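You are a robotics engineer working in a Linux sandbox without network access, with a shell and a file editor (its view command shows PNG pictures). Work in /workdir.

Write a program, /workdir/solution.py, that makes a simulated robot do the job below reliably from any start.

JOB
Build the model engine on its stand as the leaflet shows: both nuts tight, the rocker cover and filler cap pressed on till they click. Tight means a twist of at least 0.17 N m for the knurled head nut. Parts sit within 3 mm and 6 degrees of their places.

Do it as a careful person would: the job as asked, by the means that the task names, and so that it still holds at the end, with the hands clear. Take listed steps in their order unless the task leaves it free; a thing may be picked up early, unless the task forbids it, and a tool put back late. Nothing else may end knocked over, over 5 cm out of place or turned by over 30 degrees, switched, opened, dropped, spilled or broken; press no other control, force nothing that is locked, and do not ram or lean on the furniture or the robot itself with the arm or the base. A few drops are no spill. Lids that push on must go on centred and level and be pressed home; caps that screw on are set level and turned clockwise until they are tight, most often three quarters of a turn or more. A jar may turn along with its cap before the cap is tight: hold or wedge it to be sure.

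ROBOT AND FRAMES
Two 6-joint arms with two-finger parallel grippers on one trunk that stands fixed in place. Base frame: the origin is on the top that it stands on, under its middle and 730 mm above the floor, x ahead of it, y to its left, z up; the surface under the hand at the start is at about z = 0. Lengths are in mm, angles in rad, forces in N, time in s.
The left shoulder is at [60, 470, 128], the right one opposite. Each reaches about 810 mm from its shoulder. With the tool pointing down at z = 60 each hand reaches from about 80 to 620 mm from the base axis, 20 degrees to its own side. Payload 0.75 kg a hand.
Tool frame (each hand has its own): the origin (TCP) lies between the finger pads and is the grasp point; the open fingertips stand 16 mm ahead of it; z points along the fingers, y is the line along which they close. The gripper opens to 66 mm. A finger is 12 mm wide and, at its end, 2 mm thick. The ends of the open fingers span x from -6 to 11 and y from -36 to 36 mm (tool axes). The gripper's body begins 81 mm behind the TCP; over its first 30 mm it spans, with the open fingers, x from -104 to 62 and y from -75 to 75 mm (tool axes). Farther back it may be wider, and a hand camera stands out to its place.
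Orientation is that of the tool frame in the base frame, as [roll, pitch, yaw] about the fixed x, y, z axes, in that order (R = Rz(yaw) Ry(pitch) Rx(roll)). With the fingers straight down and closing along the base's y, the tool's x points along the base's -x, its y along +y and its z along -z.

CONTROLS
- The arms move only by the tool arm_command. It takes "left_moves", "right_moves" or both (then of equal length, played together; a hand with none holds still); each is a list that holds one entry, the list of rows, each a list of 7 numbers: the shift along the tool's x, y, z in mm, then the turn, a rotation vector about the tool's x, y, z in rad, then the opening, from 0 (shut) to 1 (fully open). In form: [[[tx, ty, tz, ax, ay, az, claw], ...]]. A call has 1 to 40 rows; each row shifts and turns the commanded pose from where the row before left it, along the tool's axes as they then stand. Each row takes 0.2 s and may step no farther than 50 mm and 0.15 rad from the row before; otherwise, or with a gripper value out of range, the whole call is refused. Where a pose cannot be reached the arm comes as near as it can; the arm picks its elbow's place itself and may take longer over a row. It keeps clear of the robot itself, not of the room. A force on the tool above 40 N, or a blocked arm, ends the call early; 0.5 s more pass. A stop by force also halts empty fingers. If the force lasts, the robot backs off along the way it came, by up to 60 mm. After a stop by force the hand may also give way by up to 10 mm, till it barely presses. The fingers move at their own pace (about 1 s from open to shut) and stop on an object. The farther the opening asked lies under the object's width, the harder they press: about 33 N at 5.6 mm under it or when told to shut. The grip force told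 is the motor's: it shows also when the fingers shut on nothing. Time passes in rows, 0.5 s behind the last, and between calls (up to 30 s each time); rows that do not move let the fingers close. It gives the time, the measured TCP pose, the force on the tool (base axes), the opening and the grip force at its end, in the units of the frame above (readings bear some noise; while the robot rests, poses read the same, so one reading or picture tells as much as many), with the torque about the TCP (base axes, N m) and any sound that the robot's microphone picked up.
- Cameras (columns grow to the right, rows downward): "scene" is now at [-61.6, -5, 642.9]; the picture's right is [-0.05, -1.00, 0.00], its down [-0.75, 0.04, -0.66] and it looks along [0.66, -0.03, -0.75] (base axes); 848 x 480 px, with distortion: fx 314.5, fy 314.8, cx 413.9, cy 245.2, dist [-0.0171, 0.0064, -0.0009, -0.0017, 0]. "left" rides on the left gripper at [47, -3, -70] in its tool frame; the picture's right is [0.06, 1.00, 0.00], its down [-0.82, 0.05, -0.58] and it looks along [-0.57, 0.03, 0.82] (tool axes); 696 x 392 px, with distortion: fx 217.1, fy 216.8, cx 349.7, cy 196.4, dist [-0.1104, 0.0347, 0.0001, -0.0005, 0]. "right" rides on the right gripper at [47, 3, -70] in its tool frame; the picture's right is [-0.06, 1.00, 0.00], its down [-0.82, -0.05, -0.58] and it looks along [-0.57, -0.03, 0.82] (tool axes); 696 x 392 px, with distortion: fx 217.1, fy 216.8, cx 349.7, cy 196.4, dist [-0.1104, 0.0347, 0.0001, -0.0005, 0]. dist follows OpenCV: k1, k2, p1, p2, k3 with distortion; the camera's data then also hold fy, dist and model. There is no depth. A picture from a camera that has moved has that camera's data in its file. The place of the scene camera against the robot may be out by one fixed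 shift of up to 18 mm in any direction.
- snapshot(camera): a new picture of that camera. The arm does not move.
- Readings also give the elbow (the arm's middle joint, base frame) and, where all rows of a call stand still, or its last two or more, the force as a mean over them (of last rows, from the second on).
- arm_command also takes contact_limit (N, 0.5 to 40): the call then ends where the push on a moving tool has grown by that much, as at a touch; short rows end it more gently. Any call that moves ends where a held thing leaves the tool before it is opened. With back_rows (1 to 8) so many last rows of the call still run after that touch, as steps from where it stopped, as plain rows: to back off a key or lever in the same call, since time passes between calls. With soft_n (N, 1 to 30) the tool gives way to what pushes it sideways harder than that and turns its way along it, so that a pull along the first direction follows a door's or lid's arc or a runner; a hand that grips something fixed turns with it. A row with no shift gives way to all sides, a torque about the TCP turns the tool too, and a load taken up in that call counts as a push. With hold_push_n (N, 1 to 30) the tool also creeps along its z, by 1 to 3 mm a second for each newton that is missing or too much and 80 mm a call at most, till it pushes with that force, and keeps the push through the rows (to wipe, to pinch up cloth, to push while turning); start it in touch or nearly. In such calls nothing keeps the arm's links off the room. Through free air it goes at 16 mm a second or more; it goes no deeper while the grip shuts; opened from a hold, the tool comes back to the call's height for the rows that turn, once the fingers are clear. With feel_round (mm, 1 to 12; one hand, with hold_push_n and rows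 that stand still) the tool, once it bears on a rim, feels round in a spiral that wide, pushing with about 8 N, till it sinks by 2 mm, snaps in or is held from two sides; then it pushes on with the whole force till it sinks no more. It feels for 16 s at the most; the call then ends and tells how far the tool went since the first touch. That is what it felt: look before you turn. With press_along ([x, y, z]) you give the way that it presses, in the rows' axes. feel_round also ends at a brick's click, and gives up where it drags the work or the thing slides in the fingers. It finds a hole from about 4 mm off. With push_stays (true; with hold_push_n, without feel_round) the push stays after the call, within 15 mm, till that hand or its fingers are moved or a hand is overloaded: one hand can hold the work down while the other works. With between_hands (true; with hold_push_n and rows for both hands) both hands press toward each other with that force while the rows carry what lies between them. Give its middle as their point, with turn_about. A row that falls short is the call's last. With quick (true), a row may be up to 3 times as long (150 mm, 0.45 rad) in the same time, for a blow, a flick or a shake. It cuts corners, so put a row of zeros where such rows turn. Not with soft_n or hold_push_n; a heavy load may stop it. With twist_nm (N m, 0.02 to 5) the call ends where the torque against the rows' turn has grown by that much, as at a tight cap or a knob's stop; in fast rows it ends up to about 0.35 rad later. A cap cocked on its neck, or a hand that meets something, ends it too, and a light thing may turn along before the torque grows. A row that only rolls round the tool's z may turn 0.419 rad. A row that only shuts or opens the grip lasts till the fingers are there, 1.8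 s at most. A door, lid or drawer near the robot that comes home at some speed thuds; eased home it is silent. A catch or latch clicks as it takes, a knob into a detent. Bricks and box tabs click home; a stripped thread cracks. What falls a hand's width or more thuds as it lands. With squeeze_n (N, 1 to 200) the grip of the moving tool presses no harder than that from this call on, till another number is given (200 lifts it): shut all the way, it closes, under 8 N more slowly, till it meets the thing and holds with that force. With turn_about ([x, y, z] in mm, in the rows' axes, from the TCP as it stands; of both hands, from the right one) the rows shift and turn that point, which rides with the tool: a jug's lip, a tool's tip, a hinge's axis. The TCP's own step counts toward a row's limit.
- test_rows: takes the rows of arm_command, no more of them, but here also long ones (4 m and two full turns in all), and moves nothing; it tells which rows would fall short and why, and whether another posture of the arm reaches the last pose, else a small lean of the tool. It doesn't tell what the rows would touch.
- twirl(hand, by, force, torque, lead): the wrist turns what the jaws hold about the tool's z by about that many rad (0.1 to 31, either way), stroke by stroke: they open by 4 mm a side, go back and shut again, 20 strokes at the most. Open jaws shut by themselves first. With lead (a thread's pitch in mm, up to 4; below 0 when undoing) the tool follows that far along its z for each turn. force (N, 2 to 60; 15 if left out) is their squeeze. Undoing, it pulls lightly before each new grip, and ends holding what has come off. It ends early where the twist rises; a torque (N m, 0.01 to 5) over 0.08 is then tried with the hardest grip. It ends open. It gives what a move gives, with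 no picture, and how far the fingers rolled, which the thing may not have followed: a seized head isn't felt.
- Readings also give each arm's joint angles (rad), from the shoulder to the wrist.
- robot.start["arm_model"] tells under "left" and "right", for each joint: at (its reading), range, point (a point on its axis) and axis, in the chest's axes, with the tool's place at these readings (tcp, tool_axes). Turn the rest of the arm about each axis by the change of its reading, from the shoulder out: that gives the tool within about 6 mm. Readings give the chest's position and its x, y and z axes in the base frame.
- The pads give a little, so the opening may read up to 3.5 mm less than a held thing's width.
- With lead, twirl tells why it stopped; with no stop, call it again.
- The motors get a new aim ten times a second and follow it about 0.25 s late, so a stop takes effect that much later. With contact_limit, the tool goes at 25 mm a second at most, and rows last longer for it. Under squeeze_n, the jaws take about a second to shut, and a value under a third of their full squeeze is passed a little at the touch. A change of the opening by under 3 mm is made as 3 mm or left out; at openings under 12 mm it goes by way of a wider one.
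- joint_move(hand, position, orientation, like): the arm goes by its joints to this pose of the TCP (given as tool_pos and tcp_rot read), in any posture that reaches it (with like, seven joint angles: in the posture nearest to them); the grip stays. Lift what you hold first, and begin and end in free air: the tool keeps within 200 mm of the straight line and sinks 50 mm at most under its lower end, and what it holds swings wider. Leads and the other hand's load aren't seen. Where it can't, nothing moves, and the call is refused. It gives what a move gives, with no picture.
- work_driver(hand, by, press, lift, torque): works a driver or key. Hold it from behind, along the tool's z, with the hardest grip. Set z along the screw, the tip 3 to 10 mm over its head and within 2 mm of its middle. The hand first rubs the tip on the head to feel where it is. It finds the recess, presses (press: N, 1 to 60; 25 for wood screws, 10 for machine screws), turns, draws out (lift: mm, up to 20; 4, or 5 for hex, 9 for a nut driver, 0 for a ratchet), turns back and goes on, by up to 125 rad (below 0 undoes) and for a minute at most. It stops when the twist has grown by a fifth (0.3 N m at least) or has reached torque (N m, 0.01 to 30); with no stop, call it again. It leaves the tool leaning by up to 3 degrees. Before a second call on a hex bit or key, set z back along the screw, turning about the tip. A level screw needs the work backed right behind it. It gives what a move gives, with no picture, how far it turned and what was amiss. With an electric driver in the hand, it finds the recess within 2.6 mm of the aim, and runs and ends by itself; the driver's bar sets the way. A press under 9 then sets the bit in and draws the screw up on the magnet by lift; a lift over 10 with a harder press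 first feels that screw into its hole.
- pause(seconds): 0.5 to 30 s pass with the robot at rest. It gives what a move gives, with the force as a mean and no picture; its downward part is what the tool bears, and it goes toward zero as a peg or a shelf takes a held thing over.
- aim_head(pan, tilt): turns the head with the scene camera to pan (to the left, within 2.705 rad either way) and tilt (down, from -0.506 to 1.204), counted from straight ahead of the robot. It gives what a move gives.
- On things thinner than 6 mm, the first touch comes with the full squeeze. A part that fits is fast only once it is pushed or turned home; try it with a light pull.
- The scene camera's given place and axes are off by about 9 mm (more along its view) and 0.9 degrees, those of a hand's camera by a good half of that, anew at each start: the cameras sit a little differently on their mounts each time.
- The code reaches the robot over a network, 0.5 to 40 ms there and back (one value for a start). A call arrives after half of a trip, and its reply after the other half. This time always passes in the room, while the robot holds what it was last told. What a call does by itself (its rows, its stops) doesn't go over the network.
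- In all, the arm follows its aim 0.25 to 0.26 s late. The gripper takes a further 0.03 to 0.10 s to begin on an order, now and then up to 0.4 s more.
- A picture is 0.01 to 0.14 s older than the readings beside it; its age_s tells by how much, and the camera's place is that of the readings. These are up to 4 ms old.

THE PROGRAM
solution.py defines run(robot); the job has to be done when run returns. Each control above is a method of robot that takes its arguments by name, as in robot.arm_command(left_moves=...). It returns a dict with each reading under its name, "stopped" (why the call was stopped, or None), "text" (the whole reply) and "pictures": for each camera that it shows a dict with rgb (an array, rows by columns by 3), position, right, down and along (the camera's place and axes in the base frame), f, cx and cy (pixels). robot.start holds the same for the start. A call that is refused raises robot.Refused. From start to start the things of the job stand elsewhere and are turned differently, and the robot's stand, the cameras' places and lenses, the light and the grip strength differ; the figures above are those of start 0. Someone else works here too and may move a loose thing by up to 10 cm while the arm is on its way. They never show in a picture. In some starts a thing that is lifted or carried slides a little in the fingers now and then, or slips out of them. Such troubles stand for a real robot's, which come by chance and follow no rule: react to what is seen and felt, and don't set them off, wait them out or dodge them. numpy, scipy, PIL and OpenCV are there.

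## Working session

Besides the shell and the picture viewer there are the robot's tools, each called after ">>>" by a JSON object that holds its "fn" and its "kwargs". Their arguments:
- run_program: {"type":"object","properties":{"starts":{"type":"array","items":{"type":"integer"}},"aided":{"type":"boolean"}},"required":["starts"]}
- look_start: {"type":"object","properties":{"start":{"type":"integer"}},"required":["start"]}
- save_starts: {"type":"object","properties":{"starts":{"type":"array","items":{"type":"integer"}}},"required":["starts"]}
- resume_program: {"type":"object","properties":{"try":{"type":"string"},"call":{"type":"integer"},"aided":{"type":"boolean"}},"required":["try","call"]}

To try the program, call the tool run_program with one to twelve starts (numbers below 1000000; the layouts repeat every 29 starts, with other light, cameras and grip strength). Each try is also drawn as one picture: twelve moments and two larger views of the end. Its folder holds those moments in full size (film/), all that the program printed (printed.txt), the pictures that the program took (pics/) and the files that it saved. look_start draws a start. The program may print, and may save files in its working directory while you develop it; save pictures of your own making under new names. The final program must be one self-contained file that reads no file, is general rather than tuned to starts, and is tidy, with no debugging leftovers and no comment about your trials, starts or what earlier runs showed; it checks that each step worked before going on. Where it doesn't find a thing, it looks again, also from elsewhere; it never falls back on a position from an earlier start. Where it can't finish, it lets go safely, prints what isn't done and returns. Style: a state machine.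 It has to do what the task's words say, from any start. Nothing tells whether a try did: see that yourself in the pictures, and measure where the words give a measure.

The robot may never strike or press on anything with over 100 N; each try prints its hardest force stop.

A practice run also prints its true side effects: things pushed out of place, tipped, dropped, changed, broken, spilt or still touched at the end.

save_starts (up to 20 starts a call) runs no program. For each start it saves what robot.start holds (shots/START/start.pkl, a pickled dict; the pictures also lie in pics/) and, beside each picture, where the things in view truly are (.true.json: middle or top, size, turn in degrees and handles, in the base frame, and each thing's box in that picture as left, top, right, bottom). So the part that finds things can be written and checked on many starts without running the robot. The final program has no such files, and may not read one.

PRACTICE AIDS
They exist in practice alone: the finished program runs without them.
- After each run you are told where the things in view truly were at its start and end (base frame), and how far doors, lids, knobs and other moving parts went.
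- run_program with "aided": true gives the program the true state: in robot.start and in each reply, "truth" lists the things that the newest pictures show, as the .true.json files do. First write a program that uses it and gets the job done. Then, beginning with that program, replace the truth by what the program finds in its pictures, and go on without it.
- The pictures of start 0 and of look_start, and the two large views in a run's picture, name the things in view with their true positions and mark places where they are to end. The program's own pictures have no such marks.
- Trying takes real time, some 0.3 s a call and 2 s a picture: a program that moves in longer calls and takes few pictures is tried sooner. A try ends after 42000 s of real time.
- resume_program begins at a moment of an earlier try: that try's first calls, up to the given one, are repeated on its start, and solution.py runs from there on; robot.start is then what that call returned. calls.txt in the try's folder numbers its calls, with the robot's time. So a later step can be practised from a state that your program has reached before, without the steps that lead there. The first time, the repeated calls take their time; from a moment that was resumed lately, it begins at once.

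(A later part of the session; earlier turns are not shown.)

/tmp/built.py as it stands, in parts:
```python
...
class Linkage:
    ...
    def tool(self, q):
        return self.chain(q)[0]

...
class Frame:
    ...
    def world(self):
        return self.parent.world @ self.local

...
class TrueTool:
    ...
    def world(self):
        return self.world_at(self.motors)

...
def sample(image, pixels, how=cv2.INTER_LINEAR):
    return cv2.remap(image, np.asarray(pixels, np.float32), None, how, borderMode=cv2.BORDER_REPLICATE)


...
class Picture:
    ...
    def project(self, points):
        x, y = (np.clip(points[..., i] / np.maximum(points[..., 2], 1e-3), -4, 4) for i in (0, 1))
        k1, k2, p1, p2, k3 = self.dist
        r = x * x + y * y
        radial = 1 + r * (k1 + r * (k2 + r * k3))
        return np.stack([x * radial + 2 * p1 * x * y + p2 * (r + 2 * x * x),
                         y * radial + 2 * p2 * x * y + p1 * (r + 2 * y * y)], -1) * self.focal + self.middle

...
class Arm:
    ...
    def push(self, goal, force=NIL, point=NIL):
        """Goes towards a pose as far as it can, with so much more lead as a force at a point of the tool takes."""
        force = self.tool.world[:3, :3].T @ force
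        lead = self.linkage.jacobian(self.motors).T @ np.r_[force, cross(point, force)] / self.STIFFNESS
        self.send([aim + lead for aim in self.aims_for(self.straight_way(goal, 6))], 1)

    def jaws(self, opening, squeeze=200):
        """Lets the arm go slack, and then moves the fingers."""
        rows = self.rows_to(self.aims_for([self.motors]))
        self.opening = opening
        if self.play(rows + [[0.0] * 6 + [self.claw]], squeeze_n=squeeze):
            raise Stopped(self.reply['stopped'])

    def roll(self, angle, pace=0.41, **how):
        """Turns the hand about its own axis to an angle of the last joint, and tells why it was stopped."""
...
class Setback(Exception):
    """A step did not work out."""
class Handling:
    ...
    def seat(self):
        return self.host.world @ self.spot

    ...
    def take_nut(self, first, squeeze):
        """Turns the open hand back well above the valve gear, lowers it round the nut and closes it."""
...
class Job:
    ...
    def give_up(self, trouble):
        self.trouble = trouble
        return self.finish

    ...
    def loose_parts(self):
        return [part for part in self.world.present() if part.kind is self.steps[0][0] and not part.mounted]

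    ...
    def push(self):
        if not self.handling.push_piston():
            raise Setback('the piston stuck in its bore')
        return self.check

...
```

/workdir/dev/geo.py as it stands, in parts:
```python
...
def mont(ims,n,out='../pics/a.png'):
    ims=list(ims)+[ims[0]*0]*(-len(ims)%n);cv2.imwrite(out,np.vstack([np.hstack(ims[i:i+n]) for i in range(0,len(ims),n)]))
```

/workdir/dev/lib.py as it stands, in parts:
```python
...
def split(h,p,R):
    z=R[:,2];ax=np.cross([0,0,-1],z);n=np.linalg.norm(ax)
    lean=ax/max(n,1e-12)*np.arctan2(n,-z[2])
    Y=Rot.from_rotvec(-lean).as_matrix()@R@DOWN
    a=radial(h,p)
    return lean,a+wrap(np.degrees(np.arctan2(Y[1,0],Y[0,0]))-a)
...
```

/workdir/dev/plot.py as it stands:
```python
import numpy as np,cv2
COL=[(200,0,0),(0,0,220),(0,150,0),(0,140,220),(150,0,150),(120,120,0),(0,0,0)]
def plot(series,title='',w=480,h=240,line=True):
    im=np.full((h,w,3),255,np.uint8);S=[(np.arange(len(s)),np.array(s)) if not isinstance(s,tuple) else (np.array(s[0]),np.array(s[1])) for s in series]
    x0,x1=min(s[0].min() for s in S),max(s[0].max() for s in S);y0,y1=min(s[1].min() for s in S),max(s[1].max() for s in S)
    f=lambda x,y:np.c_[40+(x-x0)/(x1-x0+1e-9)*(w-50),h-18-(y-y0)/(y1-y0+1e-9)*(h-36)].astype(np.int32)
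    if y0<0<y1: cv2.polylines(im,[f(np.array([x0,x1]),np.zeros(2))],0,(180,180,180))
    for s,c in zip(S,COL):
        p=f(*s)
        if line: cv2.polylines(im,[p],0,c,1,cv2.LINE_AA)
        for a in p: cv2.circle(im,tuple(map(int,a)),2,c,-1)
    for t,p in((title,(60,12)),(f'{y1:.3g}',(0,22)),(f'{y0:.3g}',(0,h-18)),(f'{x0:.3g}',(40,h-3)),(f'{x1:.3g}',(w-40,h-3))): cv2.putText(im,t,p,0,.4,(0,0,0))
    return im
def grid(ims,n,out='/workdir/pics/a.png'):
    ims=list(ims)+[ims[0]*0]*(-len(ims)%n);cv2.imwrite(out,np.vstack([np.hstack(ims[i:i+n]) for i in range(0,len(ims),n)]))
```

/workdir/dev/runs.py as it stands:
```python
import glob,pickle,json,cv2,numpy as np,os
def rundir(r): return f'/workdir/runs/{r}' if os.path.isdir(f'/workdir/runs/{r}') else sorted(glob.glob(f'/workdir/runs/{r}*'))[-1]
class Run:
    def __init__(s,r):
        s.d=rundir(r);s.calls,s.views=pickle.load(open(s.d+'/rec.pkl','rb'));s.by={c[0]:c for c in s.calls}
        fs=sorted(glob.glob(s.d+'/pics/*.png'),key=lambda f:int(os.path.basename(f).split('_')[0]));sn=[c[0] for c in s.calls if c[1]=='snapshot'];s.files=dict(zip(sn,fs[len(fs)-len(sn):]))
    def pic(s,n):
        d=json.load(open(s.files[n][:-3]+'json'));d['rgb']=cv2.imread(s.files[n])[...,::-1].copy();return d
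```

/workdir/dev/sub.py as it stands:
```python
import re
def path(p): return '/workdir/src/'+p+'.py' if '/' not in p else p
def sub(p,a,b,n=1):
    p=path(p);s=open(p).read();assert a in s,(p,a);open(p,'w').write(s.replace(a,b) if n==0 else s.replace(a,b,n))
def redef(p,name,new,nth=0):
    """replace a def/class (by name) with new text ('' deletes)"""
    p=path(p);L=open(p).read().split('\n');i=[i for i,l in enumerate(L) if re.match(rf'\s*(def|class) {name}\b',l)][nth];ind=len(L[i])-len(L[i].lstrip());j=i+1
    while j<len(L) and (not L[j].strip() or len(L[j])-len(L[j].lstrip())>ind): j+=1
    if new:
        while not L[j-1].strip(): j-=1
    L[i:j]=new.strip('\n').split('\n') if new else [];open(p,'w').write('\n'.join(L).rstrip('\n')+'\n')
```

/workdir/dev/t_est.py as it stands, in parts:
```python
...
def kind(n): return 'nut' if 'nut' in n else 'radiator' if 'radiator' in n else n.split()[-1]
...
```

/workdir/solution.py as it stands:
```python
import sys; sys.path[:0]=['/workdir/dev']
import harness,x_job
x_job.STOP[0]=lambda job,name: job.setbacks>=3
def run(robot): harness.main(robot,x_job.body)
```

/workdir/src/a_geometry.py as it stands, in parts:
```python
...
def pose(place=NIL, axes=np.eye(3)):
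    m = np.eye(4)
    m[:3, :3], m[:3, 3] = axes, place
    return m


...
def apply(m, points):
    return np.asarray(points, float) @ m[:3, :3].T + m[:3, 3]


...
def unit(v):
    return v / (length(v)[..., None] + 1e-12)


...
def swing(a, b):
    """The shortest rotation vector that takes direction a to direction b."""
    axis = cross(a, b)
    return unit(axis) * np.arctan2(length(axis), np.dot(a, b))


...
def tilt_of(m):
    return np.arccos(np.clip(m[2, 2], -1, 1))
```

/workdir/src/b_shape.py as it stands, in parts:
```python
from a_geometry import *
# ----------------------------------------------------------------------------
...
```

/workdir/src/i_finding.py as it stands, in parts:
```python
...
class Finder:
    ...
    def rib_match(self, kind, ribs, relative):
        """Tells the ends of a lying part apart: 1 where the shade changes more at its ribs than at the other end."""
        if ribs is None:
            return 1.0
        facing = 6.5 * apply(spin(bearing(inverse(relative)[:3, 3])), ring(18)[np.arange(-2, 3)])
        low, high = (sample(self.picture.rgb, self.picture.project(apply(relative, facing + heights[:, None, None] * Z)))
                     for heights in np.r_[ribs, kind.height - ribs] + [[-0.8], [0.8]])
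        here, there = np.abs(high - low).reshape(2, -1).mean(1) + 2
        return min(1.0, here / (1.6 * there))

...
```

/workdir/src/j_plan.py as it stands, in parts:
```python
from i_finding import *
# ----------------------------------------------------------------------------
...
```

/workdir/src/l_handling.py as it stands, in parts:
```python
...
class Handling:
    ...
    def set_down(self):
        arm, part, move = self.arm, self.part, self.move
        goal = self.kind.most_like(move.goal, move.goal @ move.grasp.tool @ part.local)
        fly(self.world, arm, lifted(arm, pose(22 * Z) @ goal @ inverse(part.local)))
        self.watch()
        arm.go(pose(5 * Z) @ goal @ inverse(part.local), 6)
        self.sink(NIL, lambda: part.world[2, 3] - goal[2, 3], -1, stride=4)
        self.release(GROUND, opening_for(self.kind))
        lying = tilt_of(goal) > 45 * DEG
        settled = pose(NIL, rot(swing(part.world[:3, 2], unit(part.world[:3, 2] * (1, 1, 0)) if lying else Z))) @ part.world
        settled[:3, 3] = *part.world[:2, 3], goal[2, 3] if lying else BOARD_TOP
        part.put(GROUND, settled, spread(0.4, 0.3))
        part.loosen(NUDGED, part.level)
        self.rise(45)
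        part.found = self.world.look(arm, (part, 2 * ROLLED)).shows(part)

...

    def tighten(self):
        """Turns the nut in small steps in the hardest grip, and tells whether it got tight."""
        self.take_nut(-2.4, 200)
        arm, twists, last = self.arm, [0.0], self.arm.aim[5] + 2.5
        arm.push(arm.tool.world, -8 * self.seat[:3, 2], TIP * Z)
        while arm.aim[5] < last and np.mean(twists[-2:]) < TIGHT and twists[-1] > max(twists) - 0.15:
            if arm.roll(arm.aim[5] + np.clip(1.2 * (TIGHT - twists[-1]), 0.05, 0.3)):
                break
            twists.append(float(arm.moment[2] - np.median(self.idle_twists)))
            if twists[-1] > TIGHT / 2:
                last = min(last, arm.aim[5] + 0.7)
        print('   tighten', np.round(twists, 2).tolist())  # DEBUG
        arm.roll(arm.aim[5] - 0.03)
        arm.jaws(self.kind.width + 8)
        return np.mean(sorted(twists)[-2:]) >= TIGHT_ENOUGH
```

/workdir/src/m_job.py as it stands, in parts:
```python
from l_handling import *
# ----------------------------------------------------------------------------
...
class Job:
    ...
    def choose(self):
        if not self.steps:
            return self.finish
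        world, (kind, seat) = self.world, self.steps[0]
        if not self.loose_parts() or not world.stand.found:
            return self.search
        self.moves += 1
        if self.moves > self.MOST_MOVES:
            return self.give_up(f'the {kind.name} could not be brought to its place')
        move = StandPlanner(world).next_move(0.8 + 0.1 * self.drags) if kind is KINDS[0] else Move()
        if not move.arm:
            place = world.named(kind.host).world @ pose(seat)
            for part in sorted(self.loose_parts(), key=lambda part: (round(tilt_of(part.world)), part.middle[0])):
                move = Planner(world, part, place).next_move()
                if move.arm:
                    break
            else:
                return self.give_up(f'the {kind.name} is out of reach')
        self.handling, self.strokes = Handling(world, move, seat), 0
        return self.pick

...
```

```bash
cd /workdir && sed -n '/^class Kind/,$p' src/c_kit.py; grep -n "^def \|^[A-Z_, ]* =" src/c_kit.py | head -60; dev/brief.sh 028_start42; dev/brief.sh 028_start47; grep -h "tighten \[" runs/028*/log.txt runs/023*/log.txt
```

```text
class Kind:
    """What there is to know of one sort of part."""
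    name: str
    shape: Shape
    height: float
    ways: int               # in how many turns about z it looks the same
    width: float = 0        # between the fingers
    pinch: float = 0        # the height at which they take it
    lowest: float = 0       # how far down its side their tips may reach
    host: str = ''          # what it goes onto
    seats: tuple = ()       # its places there
    depth: float = 0        # how far it slides in
    rest: float = 0         # how far over its seat it is let go
    force: float = 0        # how hard it may be pushed to make it start
    clicks: bool = False
    squeeze: float = 200
    lying: Shape = None
    sunk: Shape = None

    @cached_property
    def size(self):
        return length(self.shape.corners[:, :2]).max()

    def shape_at(self, world):
        return self.lying if self.lying and abs(world[2, 2]) < 0.7 else self.shape

    @cached_property
    def alike(self):
        return [spin(2 * np.pi * i / self.ways) for i in range(self.ways)]

    def most_like(self, world, model):
        """Of the poses that look the same as a given one, the nearest to a model."""
        if self.ways == ROUND:
            return pose(world[:3, 3], rot(swing(model[:3, 2], world[:3, 2])) @ model[:3, :3])
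        return max((world @ turn for turn in self.alike), key=lambda m: m[:3, 0] @ model[:3, 0])


def on_studs(height, xs=(0,)):
    return dict(host='stand', seats=tuple((x, 0, height) for x in xs), depth=STUD_TOP - height)


ROUND = 24
KINDS = [  # in the order of the leaflet
    Kind('radiator', radiator_shape(), 90, 2, 56, 79, 74, 'stand', ((-97, 0, BASE_TOP),), 10.3, force=10),
    Kind('oil filter', filter_shape(), 34, ROUND, 20, 25, 20, 'stand', ((-52, -42, BASE_TOP),), 10.6, force=20),
    Kind('block', block_shape(), 42, 2, 52, 31, 21, **on_studs(DECK_TOP)),
    Kind('piston', piston_shape(), 24, ROUND, 20, 16, 11, 'block', tuple((x, 0, 17) for x in BORES), 25, rest=15,
         force=20, lying=lying_piston_shape(), sunk=crown_shape()),
    Kind('gasket', gasket_shape(), 1.5, 2, 52, 0.7, -5, **on_studs(BLOCK_TOP), rest=12, squeeze=12),
    Kind('head', head_shape(), 27, 1, 23, 24, 20.5, **on_studs(GASKET_TOP)),
    Kind('nut', nut_shape(), 14, ROUND, 23, 9, 3, **on_studs(HEAD_TOP, STUDS), rest=6.3),
    Kind('rocker cover', cover_shape(), 17, 2, 34, 9, 3, 'head', ((0, 0, 20),), 7, clicks=True),
    Kind('filler cap', cap_shape(), 14, ROUND, 17, 7, 3, 'rocker cover', ((0, 0, 17),), 6, clicks=True),
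    Kind('exhaust stack', stack_shape(), 60, ROUND, 18, 33, 25, 'head', ((28, -38.5, 15.5),), 11.5,
         force=20, lying=lying_stack_shape()),
    Kind('air cleaner', cleaner_shape(), 18, ROUND, 41, 8, 3, 'head', ((0, 44, 28),), 10, force=20),
]
STAND = Kind('stand', stand_shape(), 60, 1, 52, 42, 36)
BOARD = Kind('board', board_shape(), BOARD_TOP, 2)
LEAFLET = Kind('leaflet', leaflet_shape(), 256, 1)
PALM, FIXTURES, ROBOT = palm_shape(), fixtures_shape(), robot_shape()
7:BOARD_TOP, FEET = 9.0, 4.0
8:BOARD_HALF = np.array([160.0, 380.0])
9:STUDS = (-56.0, 56.0)
10:BORES = {-37.5: 17.0, -12.5: 10.0, 12.5: 10.0, 37.5: 17.0}  # the place of each, and the height of its floor
11:PLATE = (-65, 65, -26, 26)
12:BASE_TOP, DECK_TOP, BLOCK_TOP, GASKET_TOP, HEAD_TOP, STUD_TOP = 16.0, 44.0, 86.0, 87.5, 107.5, 121.0
15:def board_shape():
21:def fixtures_shape():
29:def leaflet_shape():
41:def robot_shape():
52:def stand_shape():
80:def block_shape():
96:def gasket_shape():
109:def head_shape():
139:def cover_shape():
154:def radiator_shape():
171:def piston_shape():
185:def crown_shape():
193:def lying_piston_shape():
207:def filter_shape():
222:def nut_shape():
238:def cap_shape():
250:def stack_shape():
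266:def lying_stack_shape():
279:def cleaner_shape():
292:TIP, WIDEST = 16.5, 66.0
293:FINGER_TIP = np.array([[8.5, 0.3, 17.1], [-1.5, 0.0, 16.2]])
294:FINGER_ROOT = np.array([[18.6, 25.5, -36.5], [-25.4, 6.7, -49.2]])
295:FINGER_WINDOW = np.array([[5.3, 4.9, -20.9], [9.5, 6.9, -43.0], [21.8, 7.2, -55.8], [2.8, 6.9, -55.9]])
298:def fingers_shape(width):
309:def finger_points(width, side, back=0.0):
317:def palm_shape():
328:def hand_points(width):
370:def on_studs(height, xs=(0,)):
374:ROUND = 24
375:KINDS = [  # in the order of the leaflet
390:STAND = Kind('stand', stand_shape(), 60, 1, 52, 42, 36)
391:BOARD = Kind('board', board_shape(), BOARD_TOP, 2)
392:LEAFLET = Kind('leaflet', leaflet_shape(), 256, 1)
393:PALM, FIXTURES, ROBOT = palm_shape(), fixtures_shape(), robot_shape()
++++++ SEARCH[27,t58]i+i+i+i+i+i+i+i+i+i+
[60] adiator l0.7 [0,1] aa end 0.2 [-0.1 -0.6] -1.5 |0.87
[97]  filter l1.8 [10,11] aa end 1.2 [0.3 -0.7] 0.9 |0.73
[140] block l0.8 [0,1] aaa end 0.8 [-0.4 -0.6] -0.3 |0.92
[211] piston l0.6 [0,1] aa end 14.7 [-0.1 -0.6] -1.0 |0.97
[325] piston l0.6 [0,1] aa end 15.2 [-0.1 -0.3] -0.8 |0.97
[525] piston l0.6 [0,1] a end 15.1 [0. -0.1] -1.1 |0.96
[627] piston l1.3 [0,1] a end 15.9 [-0.2 -0.4] -1.1 |0.96
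[675] gasket l0.7 [0,1] aaaa end 12.6 [-0.7 -0.1] 0.0 |0.86
[724] head r2.5 [30,29] aa end 1.1 [-0.8 1.3] -0.1 |0.74
[803] nut r0.7 [0,1] aa end 6.9 [-0.2 0.1] 1.1.,.,.,.,,.,.,.,, STOP[877] the torque grew by th, T-0.06,0.2,0.27,0.27] |0.72
[1040] nut r0.7 [0,1] a end 6.8 [-0.9 -0.2] 0.3.,,.,,.,.,,.,,.,,., STOP[1115] the torque grew by th,, Ttighten[0.0,0.25,0.25] |0.72
[1146] r cover r0.8 [0,1] aa SNAP end 0.6 [0.2 -0.1] -1.6 |0.83
[1254] ler cap r0.5 [0,1] aa SNAP end 0.5 [0.2 -0.4] 1.6 |0.93
[1442] t stack r0.5 [0,1] aaa end -0.5 [-0.5 -0.1] -0.0 |0.59
[1520] cleaner r0.7 [1,1] aa end -0.1 [-0.3 0.8] 0.0 |0.69 FINISH[1547,t925]
The engine is built.
END 1548 928.9 2720 55
++++++ SEARCH[27,t58]i+i+i+i+i+i+i+i+i+i+
[51] adiator r3.5 [10,10]  DRAG[61,t111]
[74] adiator l1.2 [10,10] aa end 0.3 [0.8 -0.1] -1.4 |0.85
[112]  filter r2.3 [30,30] aaa end 1.3 [0.3 0.9] 0.5 |0.74
[147] block l2.9 [40,40] a end 0.9 [1.1 -0.1] -0.4 |0.91
[241] piston l2.4 [30,30] aa end 16.1 [-0. -0.5] -0.8 |0.93
[288] piston r1.0 [10,10] aa end 15.7 [-0.3 0.2] -1.7 |0.97
[322] piston l1.7 [20,20] aa end 15.0 [0.1 -0.] -1.0 |0.96
[360] piston l1.8 [20,20] aaa end 17.5 [0.2 -0.6] -0.7 |0.96
[405] gasket l2.5 [30,30] aa end 11.6 [-0.4 -0.] 0.3 |0.7
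[441] head r0.7 [0,0] aaa end 0.5 [0.4 0.5] -0.1 |0.78
[482] nut r0.7 [0,0] aa end 7.0 [0.6 -0.1] 0.9.,,.,,,.,.,.,,.,., STOP[558] the torque grew by th, T0.23,0.16,0.12,-0.02]., STOP[578] the torque grew by th,, Ttighten[0.0,0.43,0.42] |0.71
[593] nut r1.2 [10,10] aaa end 6.9 [0.4 -0.1] 0.4.,,.,,,.,,.,.,,.,.,,,,, STOP[676] the torque grew by th,,, Ttighten[0.0,0.34,0.34] |0.7
[696] r cover r2.8 [19,0]  SET_DOWN[707,t867]
[715] r cover r0.8 [0,0] a SNAP end 0.0 [0. 0.2] -0.6 |0.81
[740] ler cap r0.5 [0,1] aa SNAP end -0.8 [0.4 -0.3] -0.0 |0.95
[769] t stack r0.7 [1,0] aaaaa end 0.5 [1.6 1.7] -0.1 |0.69
[802] cleaner r1.1 [10,10] aaa end 0.5 [0.9 1.1] -0.1 |0.48 FINISH[831,t993]
The engine is built.
END 832 996.8 2636 66
   tighten [0.0, -0.06, 0.2, 0.27, 0.27]
   tighten [0.0, 0.25, 0.25]
   tighten [0.0, 0.23, 0.16, 0.12, -0.02]
   tighten [0.0, 0.43, 0.42]
   tighten [0.0, 0.34, 0.34]
   tighten [0.0, 0.28, 0.28]
   tighten [0.0, 0.25, 0.28]
   tighten [0.0, 0.02, -0.03, 0.07, -0.01, 0.05, 0.05, 0.01, 0.02, 0.01, 0.01, 0.03]
   tighten [0.0, 0.04, 0.23, 0.32]
```

```bash
cd /workdir && python3 - <<'E'
import sys;sys.path[:0]=['dev']
from sub import *
redef('l_handling','tighten','''
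    def tighten(self):
        """Turns the nut in small steps in the hardest grip, and tells whether it got tight."""
        self.take_nut(-2.4, 200)
        arm, twists, last = self.arm, [0.0], self.arm.aim[5] + 2.5
        arm.push(arm.tool.world, -8 * self.seat[:3, 2], TIP * Z)
        while arm.aim[5] < last and np.mean(twists[-2:]) < TIGHT and arm.width > self.kind.width - 6:
            if arm.roll(arm.aim[5] + np.clip(TIGHT - twists[-1], 0.04, 0.2 if twists[1:] else 0.1)):
                break
            twists.append(float(arm.moment[2] - np.median(self.idle_twists)))
            if twists[-1] > TIGHT / 2:
                last = min(last, arm.aim[5] + 0.9)
        print('   tighten', np.round(twists, 2).tolist())  # DEBUG
        arm.jaws(self.kind.width + 8)
        return np.mean(sorted(twists)[-2:]) >= TIGHT_ENOUGH
''')
sub('m_job','''            else:
                return self.give_up(f'the {kind.name} is out of reach')
''','''            else:
                for part in self.loose_parts():
                    part.found = False
                raise Setback(f'the {kind.name} is out of reach')
''')
sub('m_job','''        world, (kind, seat) = self.world, self.steps[0]
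''','''        world, (kind, seat), self.handling = self.world, self.steps[0], None
''')
sub('l_handling','''        lying = tilt_of(goal) > 45 * DEG
        settled = pose(NIL, rot(swing(part.world[:3, 2], unit(part.world[:3, 2] * (1, 1, 0)) if lying else Z))) @ part.world
''','''        lying, axis = tilt_of(goal) > 45 * DEG, part.world[:3, 2]
        settled = pose(NIL, rot(swing(axis, unit(axis * (1, 1, 0)) if lying else Z))) @ part.world
''')
sub('i_finding','''        low, high = (sample(self.picture.rgb, self.picture.project(apply(relative, facing + heights[:, None, None] * Z)))
                     for heights in np.r_[ribs, kind.height - ribs] + [[-0.8], [0.8]])
''','''        low, high = (sample(self.picture.rgb, self.picture.project(apply(relative, facing + zs[:, None, None] * Z)))
                     for zs in np.r_[ribs, kind.height - ribs] + [[-0.8], [0.8]])
''')
sub('a_geometry','import re\n','''"""Builds the model engine on its stand, in the order of the leaflet.

The parts are found, and then followed, by fitting their known shapes to the edges in the pictures. One Kalman filter
holds their poses together with the errors of the arms and the cameras, so that each picture also calibrates the robot.
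The job itself is the state machine at the end of the file.
"""

import re
''')
E
python3 dev/build.py final && OMP_NUM_THREADS=1 python3 dev/t_plan.py 26 | tail -20; grep -n "print(" solution.py; df -h /workdir | tail -1
```

```text
lines 2626 unused [] long []
26
2462:                print('Setback:', trouble)
2468:            print(f'Given up ({self.trouble}). Not done:', ', '.join(kind.name for kind, _ in self.steps))
2470:            print('The engine is built.')
2582:            print(f'The {part.name} was felt to go home and is not on the table, but does not show on its seat.')
/dev/vda        252G  3.1G   79G   4% /
```

>>> {"fn": "run_program", "kwargs": {"starts": [100,101]}}

```text
start 100: the program ran to its end; ended at 442 s after 744 calls; force stops 0; side effects: none; picture: runs/029_start100/film.png
truly, at the start (base frame, mm): engine display stand middle [207.0, -33.0, 68.0], turned -168.0 degrees; model engine block middle [472.0, 165.0, 30.0], turned -91.0 degrees; model piston middle [222.0, 209.0, 21.0], turned 7.0 degrees; model piston middle [378.0, 1.0, 21.0], turned 76.0 degrees; model piston middle [238.0, 84.0, 21.0], turned 61.0 degrees; model piston middle [216.0, 271.0, 21.0], turned 18.0 degrees; model head gasket middle [387.0, 167.0, 19.0], turned -91.0 degrees; model cylinder head middle [446.0, -251.0, 28.0], turned -91.0 degrees; model air cleaner middle [499.0, -370.0, 18.0], turned -10.0 degrees; model exhaust stack middle [298.0, -344.0, 39.0], turned -35.0 degrees; model radiator core middle [450.0, 284.0, 54.0], turned -91.0 degrees; model oil filter middle [370.0, 70.0, 26.0], turned 15.0 degrees; knurled head nut middle [426.0, -406.0, 16.0], turned 161.0 degrees; knurled head nut middle [258.0, -389.0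, 16.0], turned -164.0 degrees; model rocker cover middle [346.0, -224.0, 21.0], turned -91.0 degrees; model filler cap middle [292.0, -170.0, 16.0], turned 129.0 degrees
truly, at the end (base frame, mm): engine display stand middle [207.0, -33.0, 68.0], turned -167.0 degrees; model engine block middle [199.0, -35.0, 72.0], turned 13.0 degrees; model piston middle [211.0, -32.0, 74.0], turned 81.0 degrees; model piston middle [161.0, -43.0, 94.0], turned -90.0 degrees; model piston middle [186.0, -38.0, 73.0], turned 90.0 degrees; model piston middle [235.0, -26.0, 81.0], turned 92.0 degrees; model head gasket middle [387.0, 167.0, 19.0], turned -91.0 degrees; model cylinder head middle [446.0, -251.0, 28.0], turned -91.0 degrees; model air cleaner middle [499.0, -370.0, 18.0], turned -10.0 degrees; model exhaust stack middle [298.0, -344.0, 39.0], turned -35.0 degrees; model radiator core middle [294.0, -13.0, 70.0], turned 13.0 degrees; model oil filter middle [241.0, 17.0, 41.0], turned 13.0 degrees; knurled head nut middle [426.0, -406.0, 16.0], turned 161.0 degrees; knurled head nut middle [258.0, -389.0, 16.0], turned -164.0 degrees; model rocker cover middle [346.0, -224.0, 21.0], turned -91.0 degrees; model filler cap middle [292.0, -171.0, 16.0], turned 129.0 degrees
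Setback: no finger can reach into the bore
Setback: no finger can reach into the bore
Setback: no finger can reach into the bore
Setback: no finger can reach into the bore
Setback: no finger can reach into the bore
Setback: no finger can reach into the bore
Given up (no finger can reach into the bore). Not done: piston, gasket, head, nut, nut, rocker cover, filler cap, exhaust stack, air cleaner

start 101: the program ran to its end; ended at 1190 s after 1022 calls; force stops 0; side effects: none; picture: runs/029_start101/film.png
truly, at the start (base frame, mm): engine display stand middle [404.0, -19.0, 70.0], turned -99.0 degrees; model engine block middle [473.0, 176.0, 30.0], turned -90.0 degrees; model piston middle [242.0, 26.0, 21.0], turned -99.0 degrees; model piston middle [219.0, 123.0, 21.0], turned 135.0 degrees; model piston middle [289.0, 338.0, 21.0], turned -89.0 degrees; model piston middle [262.0, -78.0, 21.0], turned 100.0 degrees; model head gasket middle [388.0, 177.0, 19.0], turned -90.0 degrees; model cylinder head middle [456.0, -240.0, 28.0], turned -90.0 degrees; model air cleaner middle [354.0, -332.0, 18.0], turned -139.0 degrees; model exhaust stack middle [230.0, -310.0, 39.0], turned -37.0 degrees; model radiator core middle [449.0, 295.0, 54.0], turned -90.0 degrees; model oil filter middle [249.0, 286.0, 26.0], turned 120.0 degrees; knurled head nut middle [487.0, -352.0, 16.0], turned 40.0 degrees; knurled head nut middle [506.0, -446.0, 7.0], turned 39.0 degrees; model rocker cover middle [267.0, -396.0, 21.0], turned -138.0 degrees; model filler cap middle [232.0, -13.0, 16.0], turned -62.0 degrees
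truly, at the end (base frame, mm): engine display stand middle [325.0, 16.0, 70.0], turned -95.0 degrees; model engine block middle [325.0, 8.0, 74.0], turned 85.0 degrees; model head gasket middle [324.0, 9.0, 96.0], turned -95.0 degrees; model cylinder head middle [328.0, 8.0, 116.0], turned -95.0 degrees; model air cleaner middle [368.0, 5.0, 134.0], turned 70.0 degrees; model exhaust stack middle [284.0, -16.0, 143.0], turned -12.0 degrees; model radiator core middle [333.0, 104.0, 70.0], turned -95.0 degrees; model oil filter middle [288.0, 63.0, 42.0], turned 176.0 degrees; knurled head nut middle [329.0, 64.0, 124.0], turned 64.0 degrees; knurled head nut middle [320.0, -48.0, 124.0], turned 88.0 degrees; model rocker cover middle [324.0, 8.0, 129.0], turned -95.0 degrees; model filler cap middle [324.0, 8.0, 141.0], turned 7.0 degrees; silicone tub middle [647.0, 443.0, 50.0], turned -76.0 degrees; yellow resin bottle middle [677.0, -477.0, 63.0], turned -98.0 degrees; teal resin bottle middle [647.0, -572.0, 63.0], turned -118.0 degrees; engine project board middle [358.0, -35.0, 12.0], turned -90.0 degrees
Setback: stopped in row 6 (right hand): the held thing left the tool; the commanded pose is now the measured one
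The engine is built.
```

View /workdir/runs/029_start101/film.png

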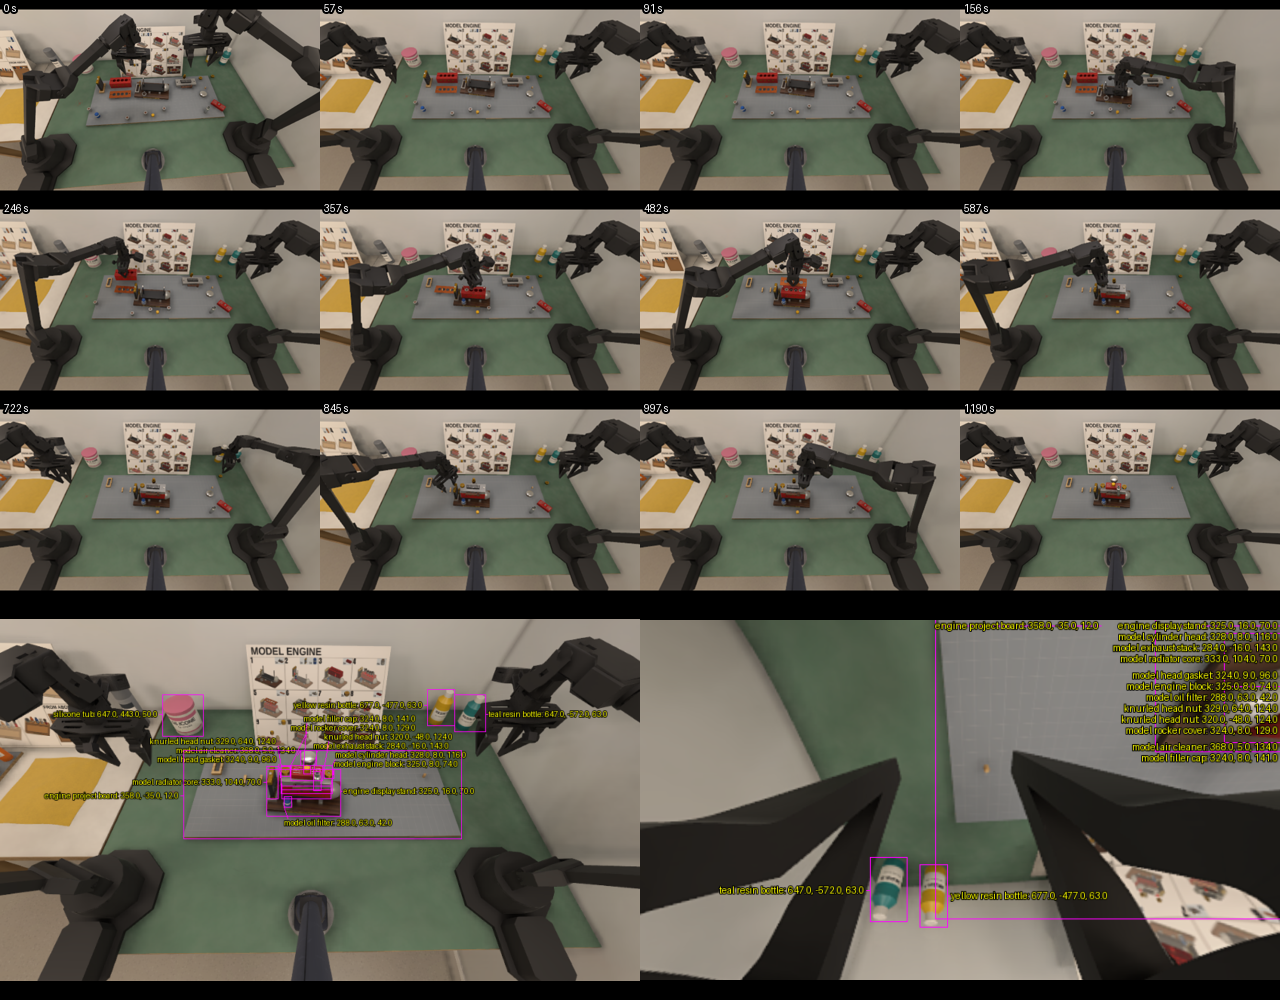

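```bash
cd /workdir; grep -n -i "left the tool" runs/029_start101/calls.txt | cut -c1-400; head -c 600 runs/029_start101/calls.txt; cat dev/t_plan.py; sed -n 41,52p src/c_kit.py; sed -n 309,336p src/c_kit.py
```

```text
1 2.4 s joint_move
2 3.8 s joint_move
3 4.9 s aim_head
4 4.9 s snapshot
5 15.0 s arm_command
6 15.0 s snapshot
7 19.8 s arm_command
8 19.8 s snapshot
9 22.1 s arm_command
10 22.1 s snapshot
11 26.1 s arm_command
12 26.1 s snapshot
13 26.1 s snapshot
14 30.1 s arm_command
15 30.1 s snapshot
16 35.5 s arm_command
17 38.1 s arm_command
18 38.1 s snapshot
19 42.9 s arm_command
20 42.9 s snapshot
21 46.0 s arm_command
22 46.0 s snapshot
23 50.1 s arm_command
24 50.1 s snapshot
25 50.2 s snapshot
26 54.2 s arm_command
27 54.2 s snapshot
28 57.3 s arm_command
29 57.3 s snapshot
30 59.7 s arm_command
from col import *
from m_job import *
import json
def may_go(s,T):
    W=apply(T,hand_points(66))-s.linkage.shoulder*Y;W[:,1]=abs(W[:,1])
    return min(length(np.maximum(W-(114,40,43),0)).min()-59.6,np.hypot(np.maximum(length(W[:,:2]-(38,0))-52,0),np.maximum(W[:,2]-128,0)).min()-12)>4
Arm.may_go=may_go
def load(run,n):
    import x_job
    job,name=pickle.load(open(f'/workdir/runs/{run}/ck/{n}.pkl','rb'));x_job.relink(job);return job
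def true_world(s):
    st=pickle.load(open(f'shots/{s}/start.pkl','rb'));T={}
    class F: start=st
    for c in('scene','left','right'):
        try: T.update({(t['name'],tuple(t['centre'])):t for t in json.load(open(f'shots/{s}/pics/000_{c}.true.json'))['things']})
        except FileNotFoundError: pass
    w=World(F)
    for a in w.arms: a.stands_at(PARKED[a.side])
    g=tpose([t for t in T.values() if tname(t['name'])=='gasket'][0]);w.board.local=pose(g[:3,3]*(1,1,0),g[:3,:3])@spin(90*DEG)@pose((-30,-212,0));w.leaflet.put(w.board,pose((178,0,0)),spread(1,1))
    for t in T.values():
        k=tname(t['name'])
        if not k: continue
        p=next(p for p in [w.stand]+w.parts if p.name==k and not p.found);P=tpose(t)
        if t['tilt']>3:
            out,_=w.edge_near(np.array(t['centre']));A=rot(t['tilt']*DEG*cross(Z,out))@rot(t['yaw']*DEG*Z);P=pose(t['centre'],A)@pose(-p.kind.height/2*Z)
        p.put(GROUND,P,spread(1,1));p.found=True
    return w
if __name__=='__main__':
  for r in sys.argv[1:]:
    w=true_world(r);o=[]
    for i in range(4):
        t0=time.time();m=StandPlanner(w).next_move(.8+.1*sum("stand" in x for x in o))
        if not m.arm: break
        o.append(f'MOVE {m.part.name} {time.time()-t0:.0f}s {m.arm.side} {m.cost:.1f} {(m.goal-m.start)[:2,3]} {twist_of(inverse(m.start)@m.goal)[5]/DEG:.0f}');m.part.local=m.goal
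    for k in KINDS:
        for seat in k.seats:
            ps=sorted([p for p in w.parts if p.kind is k and p.found and not p.mounted],key=lambda part: (round(tilt_of(part.world)), part.middle[0]))
            p=(ps or [p for p in w.parts if p.kind is k and not p.mounted])[0];S=w.named(k.host).world@pose(seat);d=[]
            for i in range(4*bool(ps)):
                T0=tilt_of(p.world)/DEG;m=Planner(w,p,S).next_move()
                if not m.arm: d.append('NO');break
                if not m.mounts or m.cost>2.9 or i: d.append(f'T{T0:.0f}'*int(T0>3)+f'{m.arm.side[0]}{m.cost:.1f}/'+','.join(str(round(180-tilt_of(e@m.grasp.tool)/DEG)) for e in (m.start,m.goal)[m.mounts:]))
                if m.mounts: break
                p.local=m.goal if tilt_of(m.goal)>.7 else pose((*m.goal[:2,3],9))@spin(bearing(m.goal[:3,0]))
            if d: o.append(k.name[-5:]+':'+'>'.join(d))
            p.put(w.named(k.host),pose(seat),spread(1,1));p.mounted=p.found=True
            if k.name=='piston':
                a,ax,tip=piston_push(w,S@pose(25*Z))
                if not a or ax[2,2]>-.99: o.append('push'+('12' if a else 'NO'))
    print(r,*o,flush=True)
def robot_shape():
    """The feet of the arms and of the camera's mast, in the base frame."""
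    s = Shape()
    for y in (-465, 470):
        s.drum(40, y, 122, 0, 25)
        s.drum(50, y, 75, 0, 170)
    s.drum(0, 0, 55, 0, 30)
    s.drum(-5, 0, 42, 0, 250)
    return s


def stand_shape():
def finger_points(width, side, back=0.0):
    """Points over one finger, which widens and thickens from its tip; back widens it away from the camera."""
    depth, across, through = lattice(np.r_[0:20:4, 20:64:7, 95], np.linspace(0, 1, 5), np.linspace(0, 1, 3)).T
    low, high = np.maximum(-1.5 - back - 0.365 * depth, -27), np.interp(depth, (0, 53, 66), (8.5, 18.6, 28))
    inner, outer = 0.1 * depth, np.interp(depth, (0, 54), (2, 26))
    return np.c_[low + (high - low) * across, side * (width / 2 + inner + (outer - inner) * through), TIP - depth]


def palm_shape():
    """The gripper behind its fingers: rail, camera, bracket and wrist."""
    s = Shape()
    s.box(-38, 30, -77, 77, -102, -78)
    s.box(30, 62, -13, 13, -90, -66)
    s.box(-106, -38, -24, 24, -138, -95)
    s.box(-36, 36, -36, 36, -225, -102)
    return s


@cache
def hand_points(width):
    return np.vstack([finger_points(width, -1, 3), finger_points(width, 1, 3), palm_shape().filling(14)])


@dataclass(eq=False)
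class Kind:
    """What there is to know of one sort of part."""
    name: str
    shape: Shape
```

```bash
cd /workdir && grep -n "pause\|joint_move" runs/029_start101/calls.txt; n=$(grep pause runs/029_start101/calls.txt | head -1 | cut -d' ' -f1); sed -n "$((n-25)),$((n+25))p" runs/029_start101/calls.txt | grep -v test_rows | tr '\n' ';'; ls runs/029_start101/pics | wc -l;  ls runs/029_start101/pics | head -8; grep -c snapshot runs/029_start101/calls.txt; head -$n runs/029_start101/calls.txt | grep -c snapshot; OMP_NUM_THREADS=1 python3 dev/t_plan.py 13
```

```text
1:1 2.4 s joint_move
2:2 3.8 s joint_move
637:637 696.5 s joint_move
667:667 730.7 s pause
668:668 731.4 s joint_move
821:821 1029.6 s joint_move
642 703.5 s arm_command;643 705.2 s arm_command;644 706.6 s arm_command;645 707.5 s arm_command;646 708.2 s arm_command;647 708.9 s arm_command;648 709.6 s arm_command;649 710.3 s arm_command;650 711.2 s arm_command;651 711.9 s arm_command;652 712.6 s arm_command;653 713.7 s arm_command;654 715.6 s arm_command;655 715.6 s snapshot;656 718.9 s arm_command;657 722.3 s arm_command;658 722.3 s snapshot;659 723.5 s arm_command;660 723.5 s snapshot;661 724.8 s arm_command;662 724.8 s snapshot;663 726.0 s arm_command;664 727.1 s arm_command;665 727.1 s snapshot;666 729.2 s arm_command;667 730.7 s pause;668 731.4 s joint_move;669 732.7 s arm_command;670 734.2 s arm_command;671 737.4 s arm_command;672 737.4 s snapshot;673 740.2 s arm_command;674 740.2 s snapshot;675 745.4 s arm_command;676 745.4 s snapshot;677 753.7 s arm_command;678 753.7 s snapshot;679 758.5 s arm_command;680 758.5 s snapshot;681 762.7 s arm_command;682 762.7 s snapshot;683 768.1 s arm_command;684 768.1 s snapshot;685 772.1 s arm_command;686 772.1 s snapshot;687 778.5 s arm_command;688 778.5 s snapshot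;689 783.9 s arm_command;690 783.9 s snapshot;691 787.4 s arm_command;692 789.8 s arm_command;594
000_left.json
000_left.png
000_right.json
000_right.png
000_scene.json
000_scene.png
004_scene.json
004_scene.png
294
194
13
```

```bash
cd /workdir && cat > dev/mont.py <<'E'
# mont.py RUN calls... [-s scale] [-c x0,y0,x1,y1] [-n cols]: montage of a run's pictures -> pics/a.png
import sys,glob,cv2,numpy as np
a=sys.argv[1:];opt={}
for k in('-s','-c','-n'):
    if k in a: i=a.index(k);opt[k]=a[i+1];del a[i:i+2]
ims=[]
for n in a[1:]:
    for f in sorted(glob.glob(f'/workdir/runs/{a[0]}/pics/{int(n):03d}_*.png')):
        im=cv2.imread(f)
        if '-c' in opt: x0,y0,x1,y1=map(int,opt['-c'].split(','));im=im[y0:y1,x0:x1]
        else: im=cv2.resize(im,(696,392))
        s=float(opt.get('-s',1));im=cv2.resize(im,None,fx=s,fy=s,interpolation=cv2.INTER_CUBIC if s>1 else cv2.INTER_AREA)
        cv2.putText(im,f.split('/')[-1][:-4],(4,14),0,.5,(0,255,255),1);ims.append(im)
c=int(opt.get('-n',2))
while len(ims)%c: ims.append(ims[0]*0)
cv2.imwrite('/workdir/pics/a.png',np.vstack([np.hstack(ims[i:i+c]) for i in range(0,len(ims),c)]))
E
python3 dev/mont.py 029_start101 662 665 672 676 -s 0.8; grep -v test_rows runs/029_start101/calls.txt | awk '$1>690 && $1<760' | tr '\n' ';' | sed 's/arm_command/A/g;s/snapshot/S/g;s/ s / /g'
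```

```text
691 787.4 A;692 789.8 A;693 789.8 S;695 793.0 A;696 793.0 S;697 794.0 A;698 794.0 S;699 797.2 A;700 797.2 S;701 800.0 A;702 800.0 S;703 805.3 A;704 805.3 S;705 813.5 A;706 813.5 S;707 817.9 A;708 817.9 S;709 823.7 A;710 823.8 S;711 832.5 A;712 832.5 S;713 838.9 A;714 838.9 S;715 845.3 A;716 845.3 S;717 850.9 A;718 850.9 S;719 854.3 A;720 856.5 A;721 856.5 S;723 858.2 A;724 858.2 S;725 859.4 A;726 859.4 S;727 860.8 A;728 860.8 S;729 862.2 A;730 863.3 A;731 863.3 S;732 865.1 A;733 865.1 S;734 869.1 A;735 869.1 S;736 870.5 A;737 870.5 S;738 872.4 A;739 872.4 S;740 874.2 A;741 874.2 S;742 875.9 A;743 875.9 S;744 877.1 A;745 878.6 A;746 880.0 A;747 881.1 A;748 882.3 A;749 882.3 S;750 884.1 A;751 885.8 A;752 887.8 A;753 891.7 A;754 892.8 A;755 894.1 A;756 896.8 A;757 896.8 S;758 898.6 A;759 900.6 A;Traceback (most recent call last):
  File "/workdir/dev/mont.py", line 16, in <module>
    cv2.imwrite('/workdir/pics/a.png',np.vstack([np.hstack(ims[i:i+c]) for i in range(0,len(ims),c)]))
                                      ~~~~~~~~~^^^^^^^^^^^^^^^^^^^^^^^^^^^^^^^^^^^^^^^^^^^^^^^^^^^^^^
    return _nx.concatenate(arrs, 0, dtype=dtype, casting=casting)
           ~~~~~~~~~~~~~~~^^^^^^^^^^^^^^^^^^^^^^^^^^^^^^^^^^^^^^^
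ValueError: need at least one array to concatenate
```

View /workdir/pics/a.png

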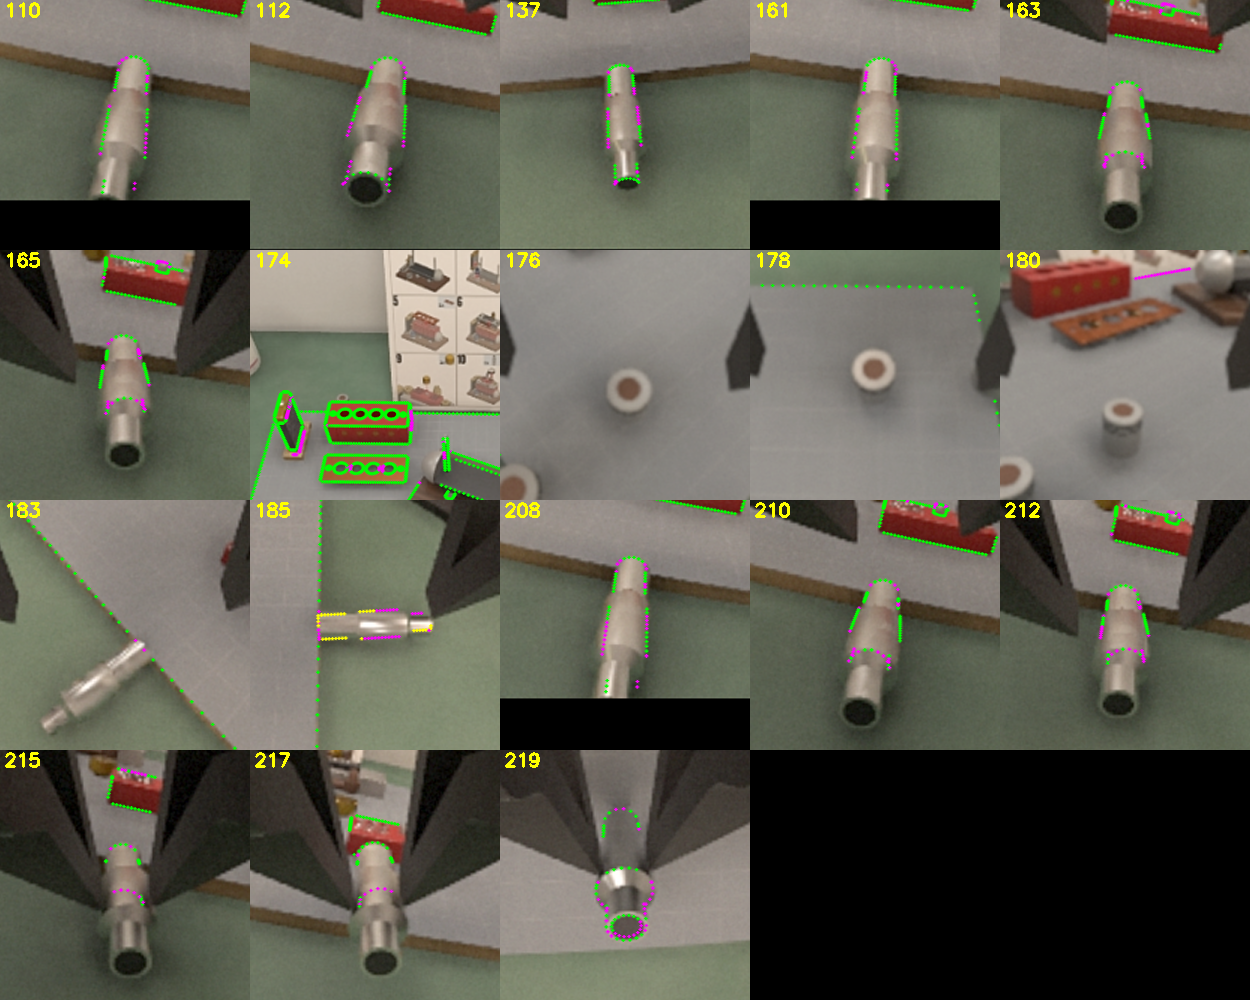

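```bash
cd /workdir && grep -n "pics" dev/ov.py | head -5; python3 - <<'E'
import sys;sys.path[:0]=['dev']
from sub import *
sub('/workdir/dev/mont.py','ims=[]\n','''ims=[]
L=[l.split() for l in open(f'/workdir/runs/{a[0]}/calls.txt')];snaps=[int(l[0]) for l in L if l[-1]=='snapshot']
F=sorted((f for f in glob.glob(f'/workdir/runs/{a[0]}/pics/*.png') if '/000_' not in f),key=lambda f:int(f.split('/')[-1].split('_')[0]));F=dict(zip(snaps[::-1],F[::-1]))
''')
sub('/workdir/dev/mont.py',"sorted(glob.glob(f'/workdir/runs/{a[0]}/pics/{int(n):03d}_*.png'))","[F[int(n)]]")
sub('/workdir/dev/mont.py',"f.split('/')[-1][:-4]","n+f.split('_')[-1][0]")
E
python3 dev/mont.py 029_start101 662 665 672 676 678 690 693 698 718 -s 0.6 -n 3
```

```text
(no output)
```

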